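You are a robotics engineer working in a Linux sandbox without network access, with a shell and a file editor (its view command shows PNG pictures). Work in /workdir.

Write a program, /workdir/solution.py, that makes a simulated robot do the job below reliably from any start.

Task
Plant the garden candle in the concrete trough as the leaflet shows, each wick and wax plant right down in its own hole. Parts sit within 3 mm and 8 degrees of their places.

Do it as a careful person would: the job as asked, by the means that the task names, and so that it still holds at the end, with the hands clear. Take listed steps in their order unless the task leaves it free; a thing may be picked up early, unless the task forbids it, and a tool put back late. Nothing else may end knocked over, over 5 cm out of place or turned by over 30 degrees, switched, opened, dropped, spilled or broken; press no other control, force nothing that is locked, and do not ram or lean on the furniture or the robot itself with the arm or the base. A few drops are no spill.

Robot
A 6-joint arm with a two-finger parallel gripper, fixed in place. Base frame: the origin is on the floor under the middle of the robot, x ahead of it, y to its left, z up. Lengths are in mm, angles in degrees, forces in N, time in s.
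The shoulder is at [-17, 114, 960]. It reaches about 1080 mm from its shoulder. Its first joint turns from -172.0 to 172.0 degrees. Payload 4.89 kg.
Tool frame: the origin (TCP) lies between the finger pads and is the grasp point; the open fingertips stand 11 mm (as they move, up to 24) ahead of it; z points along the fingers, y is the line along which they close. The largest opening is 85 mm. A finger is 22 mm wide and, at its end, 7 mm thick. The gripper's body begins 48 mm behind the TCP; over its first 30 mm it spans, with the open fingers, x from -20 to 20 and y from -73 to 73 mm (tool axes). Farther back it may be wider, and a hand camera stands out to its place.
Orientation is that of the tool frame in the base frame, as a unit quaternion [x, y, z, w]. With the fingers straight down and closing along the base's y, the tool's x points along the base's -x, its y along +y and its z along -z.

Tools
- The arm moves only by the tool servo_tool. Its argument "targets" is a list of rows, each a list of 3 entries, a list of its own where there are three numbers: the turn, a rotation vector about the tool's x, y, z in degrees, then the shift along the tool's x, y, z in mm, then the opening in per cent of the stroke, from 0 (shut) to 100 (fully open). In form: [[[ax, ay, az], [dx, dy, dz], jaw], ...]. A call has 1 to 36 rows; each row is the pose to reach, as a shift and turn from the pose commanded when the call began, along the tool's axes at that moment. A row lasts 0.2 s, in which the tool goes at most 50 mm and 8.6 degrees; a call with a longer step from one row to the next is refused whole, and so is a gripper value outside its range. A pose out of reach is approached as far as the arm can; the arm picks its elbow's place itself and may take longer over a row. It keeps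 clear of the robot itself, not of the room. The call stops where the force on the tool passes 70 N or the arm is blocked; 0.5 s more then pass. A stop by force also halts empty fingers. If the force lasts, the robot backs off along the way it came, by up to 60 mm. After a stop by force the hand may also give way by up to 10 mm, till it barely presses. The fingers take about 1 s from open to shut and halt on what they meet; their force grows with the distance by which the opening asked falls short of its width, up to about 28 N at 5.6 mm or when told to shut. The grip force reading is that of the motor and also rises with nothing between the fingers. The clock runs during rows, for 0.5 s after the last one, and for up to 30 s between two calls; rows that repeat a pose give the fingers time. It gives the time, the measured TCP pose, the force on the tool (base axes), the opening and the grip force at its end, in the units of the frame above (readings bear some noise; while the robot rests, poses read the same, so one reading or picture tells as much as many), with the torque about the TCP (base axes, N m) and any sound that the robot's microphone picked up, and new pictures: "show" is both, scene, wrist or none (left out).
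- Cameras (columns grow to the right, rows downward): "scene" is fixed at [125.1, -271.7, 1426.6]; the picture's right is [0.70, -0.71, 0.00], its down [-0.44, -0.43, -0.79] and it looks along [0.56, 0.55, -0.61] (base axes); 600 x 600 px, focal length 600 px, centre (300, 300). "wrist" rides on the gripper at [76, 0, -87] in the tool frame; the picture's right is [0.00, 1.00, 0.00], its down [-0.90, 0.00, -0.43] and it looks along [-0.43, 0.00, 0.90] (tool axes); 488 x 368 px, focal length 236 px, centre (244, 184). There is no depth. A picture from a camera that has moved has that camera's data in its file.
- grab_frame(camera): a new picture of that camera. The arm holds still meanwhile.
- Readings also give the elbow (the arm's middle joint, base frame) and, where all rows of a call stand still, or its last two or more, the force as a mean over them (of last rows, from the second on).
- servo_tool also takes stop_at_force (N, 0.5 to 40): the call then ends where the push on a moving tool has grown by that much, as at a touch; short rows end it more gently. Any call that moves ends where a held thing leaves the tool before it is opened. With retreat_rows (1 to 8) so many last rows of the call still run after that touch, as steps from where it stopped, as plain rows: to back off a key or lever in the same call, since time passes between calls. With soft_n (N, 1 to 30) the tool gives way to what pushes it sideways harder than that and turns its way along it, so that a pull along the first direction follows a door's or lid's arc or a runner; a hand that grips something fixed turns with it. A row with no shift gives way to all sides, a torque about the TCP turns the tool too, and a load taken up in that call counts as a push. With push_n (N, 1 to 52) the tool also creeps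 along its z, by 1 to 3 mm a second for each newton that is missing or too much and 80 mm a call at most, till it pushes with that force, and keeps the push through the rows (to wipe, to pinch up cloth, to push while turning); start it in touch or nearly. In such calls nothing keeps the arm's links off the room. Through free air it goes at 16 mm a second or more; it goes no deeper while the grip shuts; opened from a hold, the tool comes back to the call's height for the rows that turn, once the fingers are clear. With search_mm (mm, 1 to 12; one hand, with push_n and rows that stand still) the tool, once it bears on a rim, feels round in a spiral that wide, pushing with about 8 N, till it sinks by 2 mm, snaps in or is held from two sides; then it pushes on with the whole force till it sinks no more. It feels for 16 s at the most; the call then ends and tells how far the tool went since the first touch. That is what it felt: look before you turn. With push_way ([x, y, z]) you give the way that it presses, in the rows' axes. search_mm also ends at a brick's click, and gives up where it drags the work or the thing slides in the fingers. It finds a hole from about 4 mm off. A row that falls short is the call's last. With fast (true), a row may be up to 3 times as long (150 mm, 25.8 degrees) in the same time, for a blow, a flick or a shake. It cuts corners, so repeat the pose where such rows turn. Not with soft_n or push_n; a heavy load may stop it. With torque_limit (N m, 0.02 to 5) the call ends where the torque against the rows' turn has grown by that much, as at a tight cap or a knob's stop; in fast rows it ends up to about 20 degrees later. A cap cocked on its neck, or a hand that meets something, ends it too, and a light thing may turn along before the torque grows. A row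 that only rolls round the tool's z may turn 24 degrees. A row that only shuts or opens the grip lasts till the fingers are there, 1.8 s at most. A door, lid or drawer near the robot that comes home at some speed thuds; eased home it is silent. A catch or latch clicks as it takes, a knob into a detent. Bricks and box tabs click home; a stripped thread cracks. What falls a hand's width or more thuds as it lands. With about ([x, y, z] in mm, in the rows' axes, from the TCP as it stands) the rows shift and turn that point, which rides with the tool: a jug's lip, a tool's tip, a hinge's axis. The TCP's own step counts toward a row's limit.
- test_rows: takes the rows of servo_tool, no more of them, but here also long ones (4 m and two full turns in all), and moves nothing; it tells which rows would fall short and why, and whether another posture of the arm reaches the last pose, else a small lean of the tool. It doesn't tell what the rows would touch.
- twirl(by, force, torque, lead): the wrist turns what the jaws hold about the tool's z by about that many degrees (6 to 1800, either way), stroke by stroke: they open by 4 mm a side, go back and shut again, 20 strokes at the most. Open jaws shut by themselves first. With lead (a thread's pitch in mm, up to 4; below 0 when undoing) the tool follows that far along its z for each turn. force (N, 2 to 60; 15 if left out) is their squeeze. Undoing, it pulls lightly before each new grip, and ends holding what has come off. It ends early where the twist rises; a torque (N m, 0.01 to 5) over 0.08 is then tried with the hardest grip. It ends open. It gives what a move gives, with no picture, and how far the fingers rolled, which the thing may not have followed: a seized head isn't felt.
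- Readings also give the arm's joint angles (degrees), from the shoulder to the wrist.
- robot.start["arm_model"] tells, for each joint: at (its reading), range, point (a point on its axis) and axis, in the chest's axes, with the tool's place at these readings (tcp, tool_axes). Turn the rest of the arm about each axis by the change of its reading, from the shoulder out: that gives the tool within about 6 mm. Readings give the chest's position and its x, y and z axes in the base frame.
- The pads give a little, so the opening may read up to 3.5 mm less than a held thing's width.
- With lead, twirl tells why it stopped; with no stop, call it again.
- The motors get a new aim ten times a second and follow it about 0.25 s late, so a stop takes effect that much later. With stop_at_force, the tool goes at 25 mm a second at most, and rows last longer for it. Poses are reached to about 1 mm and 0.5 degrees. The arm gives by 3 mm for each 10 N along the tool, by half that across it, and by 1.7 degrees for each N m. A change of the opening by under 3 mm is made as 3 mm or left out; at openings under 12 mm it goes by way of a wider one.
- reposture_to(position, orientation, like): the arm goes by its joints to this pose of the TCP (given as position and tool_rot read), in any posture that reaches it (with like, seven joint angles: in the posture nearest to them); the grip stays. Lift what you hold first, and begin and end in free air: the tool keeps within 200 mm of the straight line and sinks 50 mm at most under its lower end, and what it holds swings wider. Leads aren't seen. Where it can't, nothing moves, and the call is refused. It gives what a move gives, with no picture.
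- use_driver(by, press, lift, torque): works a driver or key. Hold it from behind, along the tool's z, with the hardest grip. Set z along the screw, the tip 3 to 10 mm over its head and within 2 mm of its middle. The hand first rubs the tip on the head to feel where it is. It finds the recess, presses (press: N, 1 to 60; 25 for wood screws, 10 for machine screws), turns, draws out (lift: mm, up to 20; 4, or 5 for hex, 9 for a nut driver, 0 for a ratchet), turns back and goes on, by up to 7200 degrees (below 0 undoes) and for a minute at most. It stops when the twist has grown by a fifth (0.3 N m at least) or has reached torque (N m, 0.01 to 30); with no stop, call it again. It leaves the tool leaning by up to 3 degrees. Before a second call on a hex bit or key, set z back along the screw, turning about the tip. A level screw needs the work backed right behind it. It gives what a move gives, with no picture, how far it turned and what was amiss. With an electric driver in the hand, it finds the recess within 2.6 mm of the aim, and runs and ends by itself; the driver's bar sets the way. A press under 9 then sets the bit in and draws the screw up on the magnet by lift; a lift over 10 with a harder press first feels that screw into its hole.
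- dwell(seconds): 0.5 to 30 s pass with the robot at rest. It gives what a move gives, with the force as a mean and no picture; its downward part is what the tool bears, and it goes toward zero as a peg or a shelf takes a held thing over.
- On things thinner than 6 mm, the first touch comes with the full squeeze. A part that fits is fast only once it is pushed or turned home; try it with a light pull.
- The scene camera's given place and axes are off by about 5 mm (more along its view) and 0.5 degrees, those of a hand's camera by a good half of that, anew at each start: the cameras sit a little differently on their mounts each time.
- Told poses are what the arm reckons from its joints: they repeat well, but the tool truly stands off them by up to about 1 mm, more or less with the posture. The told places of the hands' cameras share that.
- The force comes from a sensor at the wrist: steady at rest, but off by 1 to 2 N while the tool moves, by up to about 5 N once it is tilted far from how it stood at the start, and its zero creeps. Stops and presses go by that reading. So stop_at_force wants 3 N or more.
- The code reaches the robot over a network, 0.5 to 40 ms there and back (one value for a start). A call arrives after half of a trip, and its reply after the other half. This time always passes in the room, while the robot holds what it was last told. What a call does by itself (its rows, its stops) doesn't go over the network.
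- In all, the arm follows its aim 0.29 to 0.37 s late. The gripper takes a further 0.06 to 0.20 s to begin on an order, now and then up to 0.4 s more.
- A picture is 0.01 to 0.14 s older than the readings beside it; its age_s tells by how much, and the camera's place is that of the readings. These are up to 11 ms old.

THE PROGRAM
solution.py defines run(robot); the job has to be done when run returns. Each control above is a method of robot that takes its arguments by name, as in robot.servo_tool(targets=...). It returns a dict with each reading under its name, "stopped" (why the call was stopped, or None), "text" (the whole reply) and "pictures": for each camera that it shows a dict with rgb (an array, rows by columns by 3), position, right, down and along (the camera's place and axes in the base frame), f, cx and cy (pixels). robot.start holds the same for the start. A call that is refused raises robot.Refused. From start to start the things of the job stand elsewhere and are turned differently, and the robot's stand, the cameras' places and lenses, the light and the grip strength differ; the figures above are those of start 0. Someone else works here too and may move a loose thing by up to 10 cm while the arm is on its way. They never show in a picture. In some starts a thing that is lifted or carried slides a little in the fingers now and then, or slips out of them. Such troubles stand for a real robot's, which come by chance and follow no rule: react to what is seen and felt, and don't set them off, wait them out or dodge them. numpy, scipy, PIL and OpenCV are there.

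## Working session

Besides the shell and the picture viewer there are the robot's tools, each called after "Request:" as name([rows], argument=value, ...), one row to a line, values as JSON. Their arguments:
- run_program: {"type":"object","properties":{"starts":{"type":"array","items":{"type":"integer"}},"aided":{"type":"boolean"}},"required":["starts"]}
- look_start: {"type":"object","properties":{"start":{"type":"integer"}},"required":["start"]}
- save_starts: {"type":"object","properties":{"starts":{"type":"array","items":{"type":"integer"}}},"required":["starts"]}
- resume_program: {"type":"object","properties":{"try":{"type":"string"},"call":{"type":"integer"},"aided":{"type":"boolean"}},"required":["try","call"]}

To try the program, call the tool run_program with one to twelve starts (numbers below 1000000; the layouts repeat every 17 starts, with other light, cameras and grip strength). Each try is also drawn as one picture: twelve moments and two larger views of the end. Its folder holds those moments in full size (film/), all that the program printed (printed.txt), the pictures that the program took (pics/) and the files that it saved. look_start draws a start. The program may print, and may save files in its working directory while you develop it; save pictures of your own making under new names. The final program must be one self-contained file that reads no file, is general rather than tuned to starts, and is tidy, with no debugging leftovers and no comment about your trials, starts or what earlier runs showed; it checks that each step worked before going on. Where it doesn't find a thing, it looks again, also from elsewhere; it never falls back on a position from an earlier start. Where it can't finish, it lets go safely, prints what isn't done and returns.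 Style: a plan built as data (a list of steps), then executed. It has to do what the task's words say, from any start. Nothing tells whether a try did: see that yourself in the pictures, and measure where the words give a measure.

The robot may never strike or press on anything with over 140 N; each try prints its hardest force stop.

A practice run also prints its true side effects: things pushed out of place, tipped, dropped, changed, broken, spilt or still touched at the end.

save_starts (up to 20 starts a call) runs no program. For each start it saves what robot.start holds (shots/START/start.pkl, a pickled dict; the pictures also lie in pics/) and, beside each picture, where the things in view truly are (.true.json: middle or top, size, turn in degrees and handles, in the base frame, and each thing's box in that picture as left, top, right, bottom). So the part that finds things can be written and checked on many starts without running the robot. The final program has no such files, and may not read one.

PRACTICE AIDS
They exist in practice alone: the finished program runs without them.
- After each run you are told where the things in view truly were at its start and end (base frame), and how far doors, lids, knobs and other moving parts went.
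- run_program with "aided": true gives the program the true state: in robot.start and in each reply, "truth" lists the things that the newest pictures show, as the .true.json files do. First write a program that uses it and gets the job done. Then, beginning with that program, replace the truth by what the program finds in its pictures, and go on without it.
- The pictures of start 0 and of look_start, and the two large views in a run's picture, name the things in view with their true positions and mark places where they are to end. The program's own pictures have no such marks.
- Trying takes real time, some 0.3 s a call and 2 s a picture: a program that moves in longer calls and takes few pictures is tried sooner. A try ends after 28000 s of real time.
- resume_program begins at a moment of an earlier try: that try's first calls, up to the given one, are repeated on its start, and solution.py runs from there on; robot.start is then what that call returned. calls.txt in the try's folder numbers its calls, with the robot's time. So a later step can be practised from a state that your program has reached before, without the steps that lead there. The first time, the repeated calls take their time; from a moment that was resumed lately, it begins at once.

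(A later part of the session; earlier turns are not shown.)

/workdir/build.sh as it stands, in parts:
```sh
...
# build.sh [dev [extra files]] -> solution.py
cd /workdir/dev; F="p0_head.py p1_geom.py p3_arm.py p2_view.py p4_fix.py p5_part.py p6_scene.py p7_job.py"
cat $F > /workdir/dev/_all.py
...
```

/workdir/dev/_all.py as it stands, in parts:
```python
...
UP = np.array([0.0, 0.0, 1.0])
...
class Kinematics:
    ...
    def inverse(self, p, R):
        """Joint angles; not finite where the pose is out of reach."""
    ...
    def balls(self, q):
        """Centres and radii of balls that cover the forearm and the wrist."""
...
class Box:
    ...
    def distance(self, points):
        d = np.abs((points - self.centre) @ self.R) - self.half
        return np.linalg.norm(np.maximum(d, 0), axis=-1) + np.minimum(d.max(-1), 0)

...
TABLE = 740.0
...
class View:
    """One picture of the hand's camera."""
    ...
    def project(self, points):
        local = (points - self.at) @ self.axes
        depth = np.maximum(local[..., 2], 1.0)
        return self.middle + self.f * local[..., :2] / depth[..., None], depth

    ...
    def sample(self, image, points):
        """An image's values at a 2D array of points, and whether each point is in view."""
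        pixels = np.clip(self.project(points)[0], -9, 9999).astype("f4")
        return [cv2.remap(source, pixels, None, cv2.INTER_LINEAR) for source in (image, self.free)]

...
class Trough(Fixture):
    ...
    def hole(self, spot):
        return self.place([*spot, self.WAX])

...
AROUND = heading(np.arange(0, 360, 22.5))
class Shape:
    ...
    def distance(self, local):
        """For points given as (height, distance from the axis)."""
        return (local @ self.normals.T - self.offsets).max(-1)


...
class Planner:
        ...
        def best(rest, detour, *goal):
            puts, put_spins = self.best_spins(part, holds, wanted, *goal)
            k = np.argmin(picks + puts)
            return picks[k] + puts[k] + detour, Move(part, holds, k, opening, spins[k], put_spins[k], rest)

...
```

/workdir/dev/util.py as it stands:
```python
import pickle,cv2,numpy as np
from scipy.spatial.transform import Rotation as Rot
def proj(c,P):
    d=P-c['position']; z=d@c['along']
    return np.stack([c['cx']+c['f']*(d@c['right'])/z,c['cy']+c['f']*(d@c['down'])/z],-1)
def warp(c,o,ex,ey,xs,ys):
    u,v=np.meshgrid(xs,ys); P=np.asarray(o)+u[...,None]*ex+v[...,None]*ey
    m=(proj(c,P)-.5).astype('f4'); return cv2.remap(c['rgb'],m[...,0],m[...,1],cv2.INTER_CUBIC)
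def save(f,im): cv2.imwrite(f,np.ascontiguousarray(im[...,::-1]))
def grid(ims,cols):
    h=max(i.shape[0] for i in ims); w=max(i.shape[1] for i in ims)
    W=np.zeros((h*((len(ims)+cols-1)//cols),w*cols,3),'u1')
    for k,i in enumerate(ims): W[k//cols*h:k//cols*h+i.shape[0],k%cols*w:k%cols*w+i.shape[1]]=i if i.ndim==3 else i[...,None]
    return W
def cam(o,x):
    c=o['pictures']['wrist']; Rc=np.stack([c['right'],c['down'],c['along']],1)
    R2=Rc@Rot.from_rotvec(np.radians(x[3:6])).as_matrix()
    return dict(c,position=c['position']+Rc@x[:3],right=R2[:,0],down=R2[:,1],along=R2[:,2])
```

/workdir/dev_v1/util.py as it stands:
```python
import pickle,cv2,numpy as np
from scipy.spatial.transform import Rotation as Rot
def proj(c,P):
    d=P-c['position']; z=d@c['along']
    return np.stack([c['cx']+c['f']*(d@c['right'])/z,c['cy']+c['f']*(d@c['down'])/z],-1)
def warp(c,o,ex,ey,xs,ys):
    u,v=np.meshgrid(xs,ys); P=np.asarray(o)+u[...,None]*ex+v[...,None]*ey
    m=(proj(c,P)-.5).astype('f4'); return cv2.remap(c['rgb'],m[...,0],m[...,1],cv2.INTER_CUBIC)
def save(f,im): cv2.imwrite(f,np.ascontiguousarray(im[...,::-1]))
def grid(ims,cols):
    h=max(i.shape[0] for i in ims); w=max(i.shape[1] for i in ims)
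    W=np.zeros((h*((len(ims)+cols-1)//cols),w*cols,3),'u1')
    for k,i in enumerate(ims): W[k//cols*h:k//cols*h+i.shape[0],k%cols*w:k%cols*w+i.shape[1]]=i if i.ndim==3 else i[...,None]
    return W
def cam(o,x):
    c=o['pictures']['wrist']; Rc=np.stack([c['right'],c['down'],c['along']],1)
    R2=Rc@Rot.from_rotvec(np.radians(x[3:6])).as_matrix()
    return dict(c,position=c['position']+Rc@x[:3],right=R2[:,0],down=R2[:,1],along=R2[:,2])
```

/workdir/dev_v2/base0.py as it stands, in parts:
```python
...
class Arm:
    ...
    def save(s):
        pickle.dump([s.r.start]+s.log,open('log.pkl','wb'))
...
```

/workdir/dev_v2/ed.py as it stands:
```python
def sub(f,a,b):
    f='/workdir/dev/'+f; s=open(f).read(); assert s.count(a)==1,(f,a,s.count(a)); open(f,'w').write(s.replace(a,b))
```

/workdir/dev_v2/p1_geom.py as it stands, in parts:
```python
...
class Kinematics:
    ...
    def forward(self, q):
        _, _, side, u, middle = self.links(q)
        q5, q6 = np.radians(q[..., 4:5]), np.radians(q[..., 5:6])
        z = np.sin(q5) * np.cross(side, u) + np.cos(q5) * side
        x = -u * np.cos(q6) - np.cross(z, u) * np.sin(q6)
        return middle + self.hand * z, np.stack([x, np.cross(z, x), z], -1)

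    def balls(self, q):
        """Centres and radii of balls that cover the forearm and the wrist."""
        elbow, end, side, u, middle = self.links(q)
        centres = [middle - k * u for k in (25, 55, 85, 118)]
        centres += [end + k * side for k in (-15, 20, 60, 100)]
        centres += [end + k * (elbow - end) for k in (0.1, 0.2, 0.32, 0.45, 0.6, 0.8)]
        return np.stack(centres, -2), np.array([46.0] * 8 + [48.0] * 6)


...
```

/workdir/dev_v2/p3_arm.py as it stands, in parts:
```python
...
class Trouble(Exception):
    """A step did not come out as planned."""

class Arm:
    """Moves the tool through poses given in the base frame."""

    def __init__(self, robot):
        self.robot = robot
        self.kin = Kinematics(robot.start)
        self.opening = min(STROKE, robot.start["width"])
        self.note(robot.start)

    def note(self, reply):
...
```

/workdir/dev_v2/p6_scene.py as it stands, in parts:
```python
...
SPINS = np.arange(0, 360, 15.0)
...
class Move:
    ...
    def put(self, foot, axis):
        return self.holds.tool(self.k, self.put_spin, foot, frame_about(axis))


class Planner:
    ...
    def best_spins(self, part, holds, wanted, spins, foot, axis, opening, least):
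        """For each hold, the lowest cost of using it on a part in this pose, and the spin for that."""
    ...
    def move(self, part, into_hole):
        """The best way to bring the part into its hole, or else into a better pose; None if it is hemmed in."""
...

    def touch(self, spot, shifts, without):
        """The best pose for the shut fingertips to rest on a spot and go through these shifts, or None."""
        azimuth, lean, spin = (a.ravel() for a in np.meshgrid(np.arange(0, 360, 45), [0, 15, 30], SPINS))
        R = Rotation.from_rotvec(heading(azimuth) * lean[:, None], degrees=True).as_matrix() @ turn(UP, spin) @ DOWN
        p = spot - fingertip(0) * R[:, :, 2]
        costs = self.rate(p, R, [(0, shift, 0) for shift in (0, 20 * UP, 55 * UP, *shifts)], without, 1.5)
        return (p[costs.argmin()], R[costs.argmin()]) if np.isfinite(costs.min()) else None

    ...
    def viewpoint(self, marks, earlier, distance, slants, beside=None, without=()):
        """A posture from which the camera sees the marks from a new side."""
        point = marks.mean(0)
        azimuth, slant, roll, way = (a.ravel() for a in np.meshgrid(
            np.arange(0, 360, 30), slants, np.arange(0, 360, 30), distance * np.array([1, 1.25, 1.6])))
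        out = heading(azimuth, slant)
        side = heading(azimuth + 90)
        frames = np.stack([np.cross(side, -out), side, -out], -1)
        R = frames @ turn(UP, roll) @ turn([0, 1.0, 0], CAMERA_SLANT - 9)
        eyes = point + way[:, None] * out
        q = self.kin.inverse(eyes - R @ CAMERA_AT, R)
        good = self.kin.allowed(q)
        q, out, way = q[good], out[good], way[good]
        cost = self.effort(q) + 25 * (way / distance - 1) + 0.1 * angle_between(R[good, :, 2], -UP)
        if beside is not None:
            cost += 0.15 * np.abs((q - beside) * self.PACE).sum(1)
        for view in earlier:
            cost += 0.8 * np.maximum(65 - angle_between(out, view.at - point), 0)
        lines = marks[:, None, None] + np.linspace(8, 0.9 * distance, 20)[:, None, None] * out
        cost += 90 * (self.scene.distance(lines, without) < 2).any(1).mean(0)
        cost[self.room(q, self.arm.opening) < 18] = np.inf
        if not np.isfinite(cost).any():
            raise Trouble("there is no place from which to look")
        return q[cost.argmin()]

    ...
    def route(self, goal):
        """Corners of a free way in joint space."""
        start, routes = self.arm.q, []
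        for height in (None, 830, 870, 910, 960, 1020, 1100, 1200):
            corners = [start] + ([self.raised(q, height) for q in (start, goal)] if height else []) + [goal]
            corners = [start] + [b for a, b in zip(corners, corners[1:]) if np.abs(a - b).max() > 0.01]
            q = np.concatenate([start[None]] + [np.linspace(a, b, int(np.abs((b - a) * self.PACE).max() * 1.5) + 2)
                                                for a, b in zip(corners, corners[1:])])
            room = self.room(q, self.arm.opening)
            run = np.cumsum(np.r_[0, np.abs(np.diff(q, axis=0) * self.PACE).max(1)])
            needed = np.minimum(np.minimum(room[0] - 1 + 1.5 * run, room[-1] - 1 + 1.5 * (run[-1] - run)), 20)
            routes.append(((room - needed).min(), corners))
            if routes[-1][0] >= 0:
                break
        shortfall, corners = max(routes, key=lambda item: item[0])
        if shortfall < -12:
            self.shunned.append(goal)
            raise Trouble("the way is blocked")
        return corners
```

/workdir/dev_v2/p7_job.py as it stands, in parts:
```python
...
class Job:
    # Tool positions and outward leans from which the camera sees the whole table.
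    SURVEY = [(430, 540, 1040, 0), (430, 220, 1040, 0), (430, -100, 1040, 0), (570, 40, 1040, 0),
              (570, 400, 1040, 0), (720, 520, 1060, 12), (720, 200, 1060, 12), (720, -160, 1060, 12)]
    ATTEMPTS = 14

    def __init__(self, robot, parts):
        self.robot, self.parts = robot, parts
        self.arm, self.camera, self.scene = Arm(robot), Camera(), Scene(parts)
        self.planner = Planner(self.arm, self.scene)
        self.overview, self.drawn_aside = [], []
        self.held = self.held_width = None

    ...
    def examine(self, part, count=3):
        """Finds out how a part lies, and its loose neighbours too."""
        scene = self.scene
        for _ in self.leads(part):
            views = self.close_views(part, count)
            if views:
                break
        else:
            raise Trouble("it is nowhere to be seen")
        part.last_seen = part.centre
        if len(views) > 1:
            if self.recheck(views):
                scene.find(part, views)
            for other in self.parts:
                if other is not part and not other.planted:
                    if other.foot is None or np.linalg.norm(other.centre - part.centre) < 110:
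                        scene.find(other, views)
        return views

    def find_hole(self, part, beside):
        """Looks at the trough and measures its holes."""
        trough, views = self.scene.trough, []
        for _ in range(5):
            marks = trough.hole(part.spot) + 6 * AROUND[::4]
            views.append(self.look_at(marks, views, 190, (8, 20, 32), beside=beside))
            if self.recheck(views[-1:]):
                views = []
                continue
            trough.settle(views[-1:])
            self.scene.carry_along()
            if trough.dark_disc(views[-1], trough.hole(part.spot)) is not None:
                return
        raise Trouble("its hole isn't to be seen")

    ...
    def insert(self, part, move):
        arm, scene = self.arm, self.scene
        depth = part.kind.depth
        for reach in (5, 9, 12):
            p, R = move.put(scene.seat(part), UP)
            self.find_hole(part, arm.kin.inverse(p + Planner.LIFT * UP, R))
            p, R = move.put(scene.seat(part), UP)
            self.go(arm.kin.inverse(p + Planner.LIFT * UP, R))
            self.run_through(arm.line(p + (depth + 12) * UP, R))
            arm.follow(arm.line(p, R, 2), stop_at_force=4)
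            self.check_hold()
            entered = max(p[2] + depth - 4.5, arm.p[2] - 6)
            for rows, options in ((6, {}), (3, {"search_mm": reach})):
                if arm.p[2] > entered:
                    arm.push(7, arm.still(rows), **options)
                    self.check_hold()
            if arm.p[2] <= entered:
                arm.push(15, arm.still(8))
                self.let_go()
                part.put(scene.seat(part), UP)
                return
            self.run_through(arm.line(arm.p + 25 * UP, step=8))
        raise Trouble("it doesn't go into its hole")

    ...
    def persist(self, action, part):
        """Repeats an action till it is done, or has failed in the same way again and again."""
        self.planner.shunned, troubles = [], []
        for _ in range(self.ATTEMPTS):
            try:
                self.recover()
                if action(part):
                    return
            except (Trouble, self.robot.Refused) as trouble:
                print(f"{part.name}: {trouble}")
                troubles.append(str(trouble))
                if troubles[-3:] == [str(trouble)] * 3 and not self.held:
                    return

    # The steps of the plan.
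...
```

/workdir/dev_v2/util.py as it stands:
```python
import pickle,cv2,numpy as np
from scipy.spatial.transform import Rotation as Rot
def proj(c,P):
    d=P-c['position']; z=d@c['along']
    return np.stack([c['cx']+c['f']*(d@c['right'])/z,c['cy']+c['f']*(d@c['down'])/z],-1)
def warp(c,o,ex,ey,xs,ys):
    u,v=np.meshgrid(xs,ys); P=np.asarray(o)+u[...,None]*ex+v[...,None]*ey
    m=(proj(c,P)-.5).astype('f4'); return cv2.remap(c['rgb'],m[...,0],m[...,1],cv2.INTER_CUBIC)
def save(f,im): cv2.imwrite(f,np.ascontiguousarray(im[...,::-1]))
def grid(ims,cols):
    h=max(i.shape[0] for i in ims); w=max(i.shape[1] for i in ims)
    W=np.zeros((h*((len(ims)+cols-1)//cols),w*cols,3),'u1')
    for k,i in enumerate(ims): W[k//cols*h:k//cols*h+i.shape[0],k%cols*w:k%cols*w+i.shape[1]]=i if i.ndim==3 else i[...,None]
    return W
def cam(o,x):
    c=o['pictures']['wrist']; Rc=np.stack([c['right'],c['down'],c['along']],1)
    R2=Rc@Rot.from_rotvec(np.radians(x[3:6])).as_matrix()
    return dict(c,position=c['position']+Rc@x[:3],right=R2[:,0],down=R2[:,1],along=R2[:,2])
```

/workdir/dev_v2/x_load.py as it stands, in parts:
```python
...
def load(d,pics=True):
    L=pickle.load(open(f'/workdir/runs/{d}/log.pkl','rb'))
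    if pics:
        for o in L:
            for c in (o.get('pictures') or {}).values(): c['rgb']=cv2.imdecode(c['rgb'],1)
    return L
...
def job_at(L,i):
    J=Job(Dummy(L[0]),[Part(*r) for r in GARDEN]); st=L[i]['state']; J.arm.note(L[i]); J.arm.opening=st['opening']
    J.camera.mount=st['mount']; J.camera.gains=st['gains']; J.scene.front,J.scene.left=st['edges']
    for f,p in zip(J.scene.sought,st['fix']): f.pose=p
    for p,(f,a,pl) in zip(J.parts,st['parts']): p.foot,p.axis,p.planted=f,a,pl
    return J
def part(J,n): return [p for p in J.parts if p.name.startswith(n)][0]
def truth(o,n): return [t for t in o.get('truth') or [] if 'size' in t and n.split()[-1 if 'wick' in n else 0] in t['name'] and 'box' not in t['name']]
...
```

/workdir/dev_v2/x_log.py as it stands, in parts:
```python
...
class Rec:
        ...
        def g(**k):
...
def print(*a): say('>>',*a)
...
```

Request:
resume_program(try="015_start11", call=67, aided=true)

```text
start 11: the program ran to its end; ended at 213 s after 7 calls; force stops 0; side effects: garden yellow is still touched; garden wick is still touched; picture: runs/017_start11/film.png
truly, at the start (base frame, mm): concrete candle trough middle [772.0, 243.0, 763.0], turned -89.0 degrees; tall wax cactus middle [803.0, -31.0, 752.0], turned 87.0 degrees; purple wax rosette middle [606.0, 159.0, 760.0], turned -169.0 degrees; round wax cactus middle [568.0, 465.0, 764.0], turned -166.0 degrees; orange wax rosette middle [733.0, 639.0, 759.0], turned -58.0 degrees; pink wax bloom middle [651.0, 230.0, 759.0], turned 94.0 degrees; teal wax rosette middle [582.0, -80.0, 759.0], turned 11.0 degrees; yellow wax bloom middle [573.0, 307.0, 759.0], turned 30.0 degrees; wooden tube wick middle [735.0, 514.0, 771.0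], turned -86.0 degrees; wooden tube wick middle [740.0, 457.0, 771.0], turned -86.0 degrees; blue taper box middle [648.0, -150.0, 753.0], turned 2.0 degrees; pink melt box middle [623.0, -235.0, 757.0], turned -4.0 degrees; plant board middle [671.0, 19.0, 750.0], turned -93.0 degrees; brown carton left bottom flap middle [593.0, -375.0, 748.0], turned to 0.0 degrees (shut 90.0, open 0.0); white votive box middle [808.0, -205.0, 760.0], turned -82.0 degrees; brown carton left wall middle [678.0, -375.0, 748.0], turned to 2.0 degrees (shut 90.0, open 0.0)
truly, at the end (base frame, mm): concrete candle trough middle [774.0, 244.0, 763.0], turned -90.0 degrees; tall wax cactus middle [803.0, -31.0, 752.0], turned 87.0 degrees; purple wax rosette middle [606.0, 159.0, 760.0], turned -169.0 degrees; orange wax rosette middle [733.0, 639.0, 759.0], turned -58.0 degrees; pink wax bloom middle [651.0, 230.0, 759.0], turned 94.0 degrees; teal wax rosette middle [582.0, -80.0, 759.0], turned 11.0 degrees; wooden tube wick middle [740.0, 457.0, 771.0], turned -86.0 degrees; plant board middle [738.0, 485.0, 750.0], turned -86.0 degrees; garden candle leaflet middle [997.0, 225.0, 873.0], turned -94.0 degrees; plant board middle [671.0, 19.0, 750.0], turned -93.0 degrees
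truly, parts that move: brown carton left bottom flap turns from 90 (shut) to 0 (open) degrees: 0 at the start, 0 to 0 on the way, 0 at the end; brown carton left wall turns from 90 (shut) to 0 (open) degrees: 2 at the start, 2 to 2 on the way, 2 at the end
#7  exp t None cpu 0.0 None  F None w None P
```

```bash
cd /workdir && cut -c1-200 runs/017_start11/trace.txt; python -c "
import cv2
a=cv2.imread('runs/017_start11/s1.png'); cv2.imwrite('/tmp/a.png',cv2.resize(a[130:400,60:400],None,fx=2.5,fy=2.5,interpolation=cv2.INTER_CUBIC))"
```

```text
#1  exp t None cpu 0.0 None  F None w None P  
>> start [0.23, 0.06, 0.34] None [ 30.6  61.1  83.3 175.5 153.2  55.7]
#2  exp t 209.1 cpu 0.0 [741.0, 307.6, 804.4] tilt 67 F [-6.1, -3.8, 2.3] w 7.5   
>> push [0.22, 0.11, 0.36] None [ 30.6  61.4  82.9 175.5 153.4  56.2]
#3  exp t 210.1 cpu 0.0 [742.5, 308.2, 804.8] tilt 67 F [-6.9, -5.0, 0.3] w 8.2   
>> push [0.11, 0.08, 0.29] None [ 30.6  61.7  82.5 175.9 153.4  56.2]
#4  exp t 210.9 cpu 0.0 [743.0, 308.2, 805.1] tilt 67 F [-7.6, -3.8, -0.1] w 8.2  stopped in row 2: the arm was blocked (forearm on something outside);  
>> push [0.18, 0.14, 0.23] stopped in row 2: the arm was blocked (forearm on something outside); the commanded pose is now the measured one [ 30.6  61.5  82.6 175.3 153.5  56.7]
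#5  exp t 212.1 cpu 0.0 [744.1, 309.9, 805.5] tilt 67 F [-8.0, -4.4, 0.3] w 7.5  stopped in row 2: the arm was blocked (forearm on something outside);  
>> push [0.19, 0.13, 0.25] stopped in row 2: the arm was blocked (forearm on something outside); the commanded pose is now the measured one [ 30.7  61.7  82.  174.8 153.9  57.7]
#6  exp t 213.4 cpu 0.0 [748.2, 314.4, 810.2] tilt 68 F [-2.3, -1.6, 1.5] w 0.0  stopped in row 4: the arm was blocked (forearm on something outside);  
>> push [0.15, 0.01, 0.32] stopped in row 4: the arm was blocked (forearm on something outside); the commanded pose is now the measured one [ 30.9  62.1  81.1 176.1 153.9  57.8]
#7  exp t None cpu 0.0 None  F None w None P  
```

View /tmp/a.png

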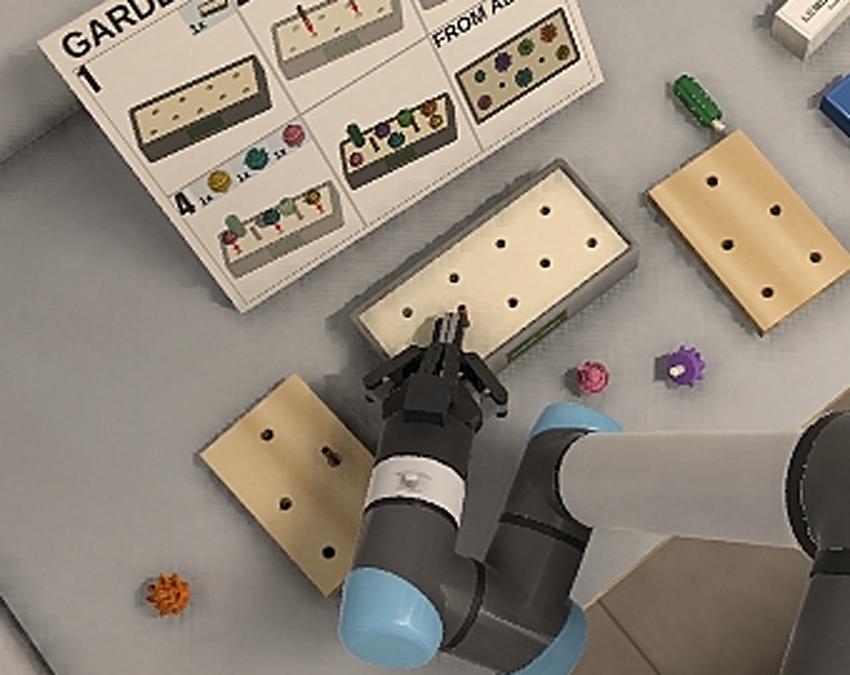

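```bash
cd /workdir; cat > /tmp/l.py <<'E'
exec(open('/workdir/dev/x_load.py').read())
rows=[]
for d in sorted(glob.glob('/workdir/runs/01[045]*')):
    d=os.path.basename(d); L=load(d,False)
    for i,o in enumerate(L):
        if i<15 or 'position' not in o or o['position'][2]>900: continue
        J=job_at(L,i); c,r=J.arm.kin.balls(J.arm.q); g=np.minimum(J.scene.distance(c),c[:,2]-TABLE)
        rows.append((d,i,g[:4].min(),g[6:8].min(),g[4:6].min(),g[8:].min()))
for k,n in enumerate(('wrist2','wrist1','forearm end','forearm')):
    seen={}
    for r in sorted(rows,key=lambda r:r[2+k]): seen.setdefault(r[0],(r[1],round(r[2+k])))
    print(n,list(seen.items())[:7])
E
python /tmp/l.py
```

```text
wrist2 [('015_start5', (235, 54)), ('015_start11', (68, 61)), ('015_start8', (276, 61)), ('010_start7', (63, 80)), ('015_start0', (177, 84)), ('015_start14', (83, 89)), ('010_start11', (120, 90))]
wrist1 [('015_start5', (235, 69)), ('014_start3', (92, 72)), ('010_start3', (86, 73)), ('015_start11', (70, 80)), ('010_start7', (63, 81)), ('010_start11', (132, 82)), ('015_start8', (276, 82))]
forearm end [('015_start5', (224, 59)), ('010_start3', (86, 63)), ('014_start3', (92, 63)), ('015_start11', (68, 66)), ('010_start11', (132, 82)), ('015_start8', (276, 86)), ('010_start7', (63, 89))]
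forearm [('015_start5', (89, 70)), ('015_start11', (68, 97)), ('010_start3', (86, 101)), ('014_start3', (92, 102)), ('010_start11', (132, 113)), ('015_start8', (276, 120)), ('010_start7', (62, 121))]
```

```bash
cd /workdir && python - <<'E'
import sys; sys.path.insert(0,'dev')
from ed import sub
sub('p1_geom.py','''        centres += [end + k * side for k in (-15, 20, 60, 100)]
        centres += [end + k * (elbow - end) for k in (0.1, 0.2, 0.32, 0.45, 0.6, 0.8)]
        return np.stack(centres, -2), np.array([46.0] * 8 + [48.0] * 6)
''','''        centres += [end + k * side for k in (60, 100)]
        centres += [end + k * (elbow - end) for k in (-0.02, 0.08, 0.2, 0.32, 0.45, 0.6, 0.8)]
        return np.stack(centres, -2), np.array([52.0] * 4 + [60.0] * 2 + [68.0] * 7)
''')
sub('p3_arm.py','''class Arm:
''','''class Lost(Trouble):
    """A part is nowhere to be seen."""


class Arm:
''')
sub('p7_job.py','''            raise Trouble("it is nowhere to be seen")
        part.last_seen''','''            raise Lost("it is nowhere to be seen")
        part.last_seen''')
sub('p7_job.py','''        """Repeats an action till it is done, or has failed in the same way again and again."""
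        self.planner.shunned, troubles = [], []
''','''        """Repeats an action till it is done; gives up early on a part that two searches haven't found."""
        self.planner.shunned, searches = [], 0
''')
sub('p7_job.py','''                troubles.append(str(trouble))
                if troubles[-3:] == [str(trouble)] * 3 and not self.held:
                    return
''','''                searches += isinstance(trouble, Lost)
                if searches == 2:
                    return
''')
sub('p7_job.py','ATTEMPTS = 14','ATTEMPTS = 20')
sub('p6_scene.py','''        if beside is not None:
            cost += 0.15 * np.abs((q - beside) * self.PACE).sum(1)
''','''        if beside is not None:
            x, _, z = self.kin.forward(q)[0].T
            cost += 0.15 * np.abs((q - beside) * self.PACE).sum(1)
            cost += 0.3 * (z - TABLE) + 0.2 * np.maximum(self.scene.front + 150 - x, 0)
''')
sub('p6_scene.py','''        """A posture from which the camera sees the marks from a new side."""''','''        """A posture from which the camera sees the marks from a new side.

        With a part in hand, beside is the posture that it is bound for; it is then kept low and off the table's edge.
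        """''')
sub('p7_job.py','views, 190, (8, 20, 32), beside=beside)','views, 170, (8, 20, 32), beside=beside)')
E
./build.sh dev x_drop.py; cat > /tmp/r.py <<'E'
exec(open('/workdir/dev/x_load.py').read())
for d in sorted(glob.glob('/workdir/runs/01[45]*')):
    d=os.path.basename(d); L=load(d,False); out=[]
    for i,o in enumerate(L):
        if i and 'find_hole' in o['tag'] and 'find_hole' not in L[i-1]['tag'] and len(out)<5:
            J=job_at(L,i-1); P=part(J,o['part']); nxt=[x for x in L[i:i+6] if x['tag'].endswith('insert')]
            if not nxt: continue
            J.planner.load=np.array([[0,0,35.],[0,0,0]])
            q=J.planner.viewpoint(J.scene.trough.hole(P.spot)+6*AROUND[::4],[],170,(8,20,32),beside=np.delete(nxt[0]['joint angles'],2))
            old=[x for x in L[i:i+3] if 'find_hole' in x['tag']][-1]['position'][2]
            out.append(f"{old:.0f}>{J.arm.kin.forward(q)[0][2]:.0f}")
    print(d,*out)
E
python /tmp/r.py | head -8
```

```text
1791 ../solution.py
014_start1 879>859 877>859 878>859 876>859 870>851
014_start12 878>859 877>859 852>828 877>859 878>859
014_start16 877>859 877>859 878>828 879>823 880>828
014_start2 878>859 878>859 878>828 877>859 878>859
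014_start3 878>859 878>859 875>823 878>859 878>859
014_start4 878>852 877>851 840>828 877>834 878>859
014_start6 878>859 877>859 878>859 878>859 878>840
014_start7 876>859 877>859 876>836 877>826 870>840
```

```bash
cd /workdir && cat > /tmp/k.py <<'E'
exec(open('/workdir/dev/x_load.py').read())
ims=[]
for d in sorted(glob.glob('/workdir/runs/015*')):
    d=os.path.basename(d); L=load(d)
    last=[o for o in L if o.get('pictures') and len(truth(o,'wick'))==2][-1]
    print(d,[(t['centre'][2],t['tilt']) for t in truth(last,'wick')])
    n=0
    for i,o in enumerate(L):
        if i and o.get('pictures') and 'wick' in o['part'] and o['tag'].endswith('close_views/look_at') and len(ims)<12:
            J=job_at(L,i); v=View(o,J.camera)
            for t in truth(o,'wick'):
                if 60<t['tilt']<120 and np.linalg.norm(v.at-t['centre'])<190 and n<3 and d[9:] in('0','10','8','11'):
                    c=np.clip(v.project(np.array(t['centre']))[0].astype(int),[45,45],[443,323]); n+=1
                    ims.append(cv2.resize(np.clip(v.rgb[c[1]-45:c[1]+45,c[0]-45:c[0]+45]*1.4,0,255).astype('u1'),None,fx=3,fy=3,interpolation=cv2.INTER_CUBIC))
    for i,o in enumerate(L):
        if i and o.get('pictures') and 'wick' in o['part'] and 'press_home' in o['tag']:
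            J=job_at(L,i); v=View(o,J.camera); P=part(J,o['part']); t=min(truth(o,'wick'),key=lambda t:np.linalg.norm(P.centre-t['centre']))
            if t['tilt']>90: print('   upside down at',i)
save('/tmp/a.png',grid(ims,4))
E
python /tmp/k.py
```

```text
015_start0 [(792.0, 0), (792.0, 0)]
015_start10 [(792.0, 0), (792.0, 180)]
   upside down at 122
015_start11 [(792.0, 0), (792.0, 0)]
015_start13 [(792.0, 0), (792.0, 0)]
015_start14 [(792.0, 0), (792.0, 0)]
015_start15 [(792.0, 0), (792.0, 0)]
015_start5 [(792.0, 0), (792.0, 0)]
015_start8 [(792.0, 0), (792.0, 180)]
   upside down at 107
015_start9 [(792.0, 0), (792.0, 0)]
```

View /tmp/a.png

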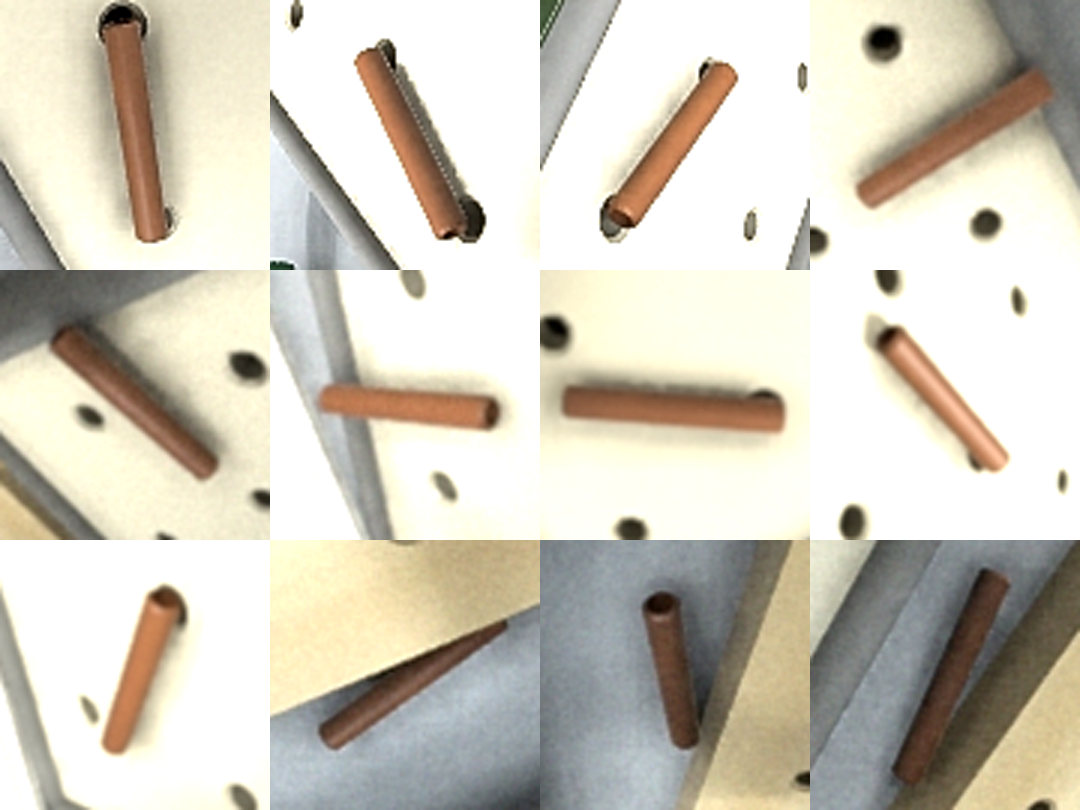

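```bash
cd /workdir && cat > /tmp/k.py <<'E'
exec(open('/workdir/dev/x_load.py').read())
ims=[]
for d in ('015_start10','015_start8'):
    L=load(d); best={}
    for i,o in enumerate(L):
        if i and o.get('pictures'):
            J=job_at(L,i); v=View(o,J.camera)
            for t in truth(o,'wick'):
                top=np.array(t['centre'])+26*UP
                if t['centre'][2]==792 and v.sample(v.free,top[None,None])[1].item()>.9: best.setdefault(t['tilt'],[]).append((np.linalg.norm(v.at-top),i,v,top))
    for k in (0,180):
        for _,i,v,top in sorted(best[k],key=lambda x:x[:2])[:2]:
            c=np.clip(v.project(top)[0].astype(int),[30,30],[458,338]); im=cv2.resize(np.clip(v.rgb[c[1]-30:c[1]+30,c[0]-30:c[0]+30]*1.3,0,255).astype('u1'),None,fx=4,fy=4,interpolation=cv2.INTER_CUBIC)
            cv2.putText(im,str(k),(3,20),0,.7,(0,0,255),2); ims.append(im)
save('/tmp/a.png',grid(ims,4))
E
python /tmp/k.py
```

```text
(no output)
```

View /tmp/a.png

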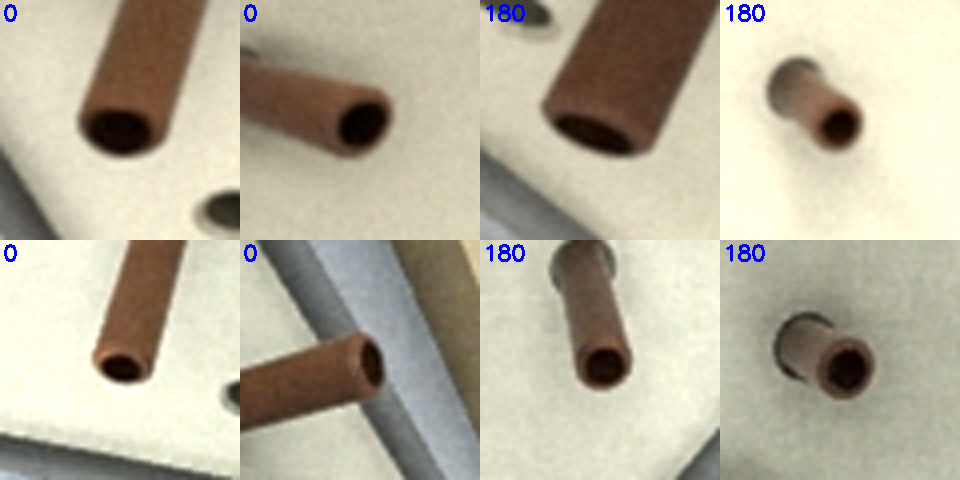

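```bash
cd /workdir && python - <<'E'
import sys; sys.path.insert(0,'dev')
from ed import sub
sub('p6_scene.py','''    def touch(self, spot, shifts, without):''','''    def aim(self, move):
        """The tool's pose that seats the held part in its hole, with the trough as it stands now."""
        part, holds, seat = move.part, move.holds, self.scene.seat(move.part)
        only = np.arange(len(holds.cost)) == move.k
        costs, spins = self.best_spins(part, holds, only, SPINS, seat, UP, holds.width + self.LET_GO, 0.0)
        if not np.isfinite(costs[move.k]):
            raise Trouble("there is no room for the hand at its hole")
        move.put_spin = spins[move.k]
        return move.put(seat, UP)

    def touch(self, spot, shifts, without):''')
sub('p6_scene.py','''        start, routes = self.arm.q, []
        for height in (None, 830, 870, 910, 960, 1020, 1100, 1200):''','''        if not np.isfinite(goal).all():
            raise Trouble("it is out of reach")
        start, routes = self.arm.q, []
        for height in (None, 830, 850, 870, 890, 920, 960, 1020, 1100, 1200):''')
sub('p7_job.py','''            p, R = move.put(scene.seat(part), UP)
            self.find_hole(part, arm.kin.inverse(p + Planner.LIFT * UP, R))
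            p, R = move.put(scene.seat(part), UP)
''','''            p, R = self.planner.aim(move)
            self.find_hole(part, arm.kin.inverse(p + Planner.LIFT * UP, R))
            p, R = self.planner.aim(move)
''')
E
./build.sh dev x_drop.py; grep -n "SALT" dev/x_drop.py | head -2
```

```text
1803 ../solution.py
12:    if not hasattr(self,'rng'): self.rng=np.random.default_rng(zlib.crc32(np.ascontiguousarray(self.robot.start['pictures']['wrist']['rgb']).tobytes())+globals().get('SALT',0)); self.drops=0; self.chosen=None
```

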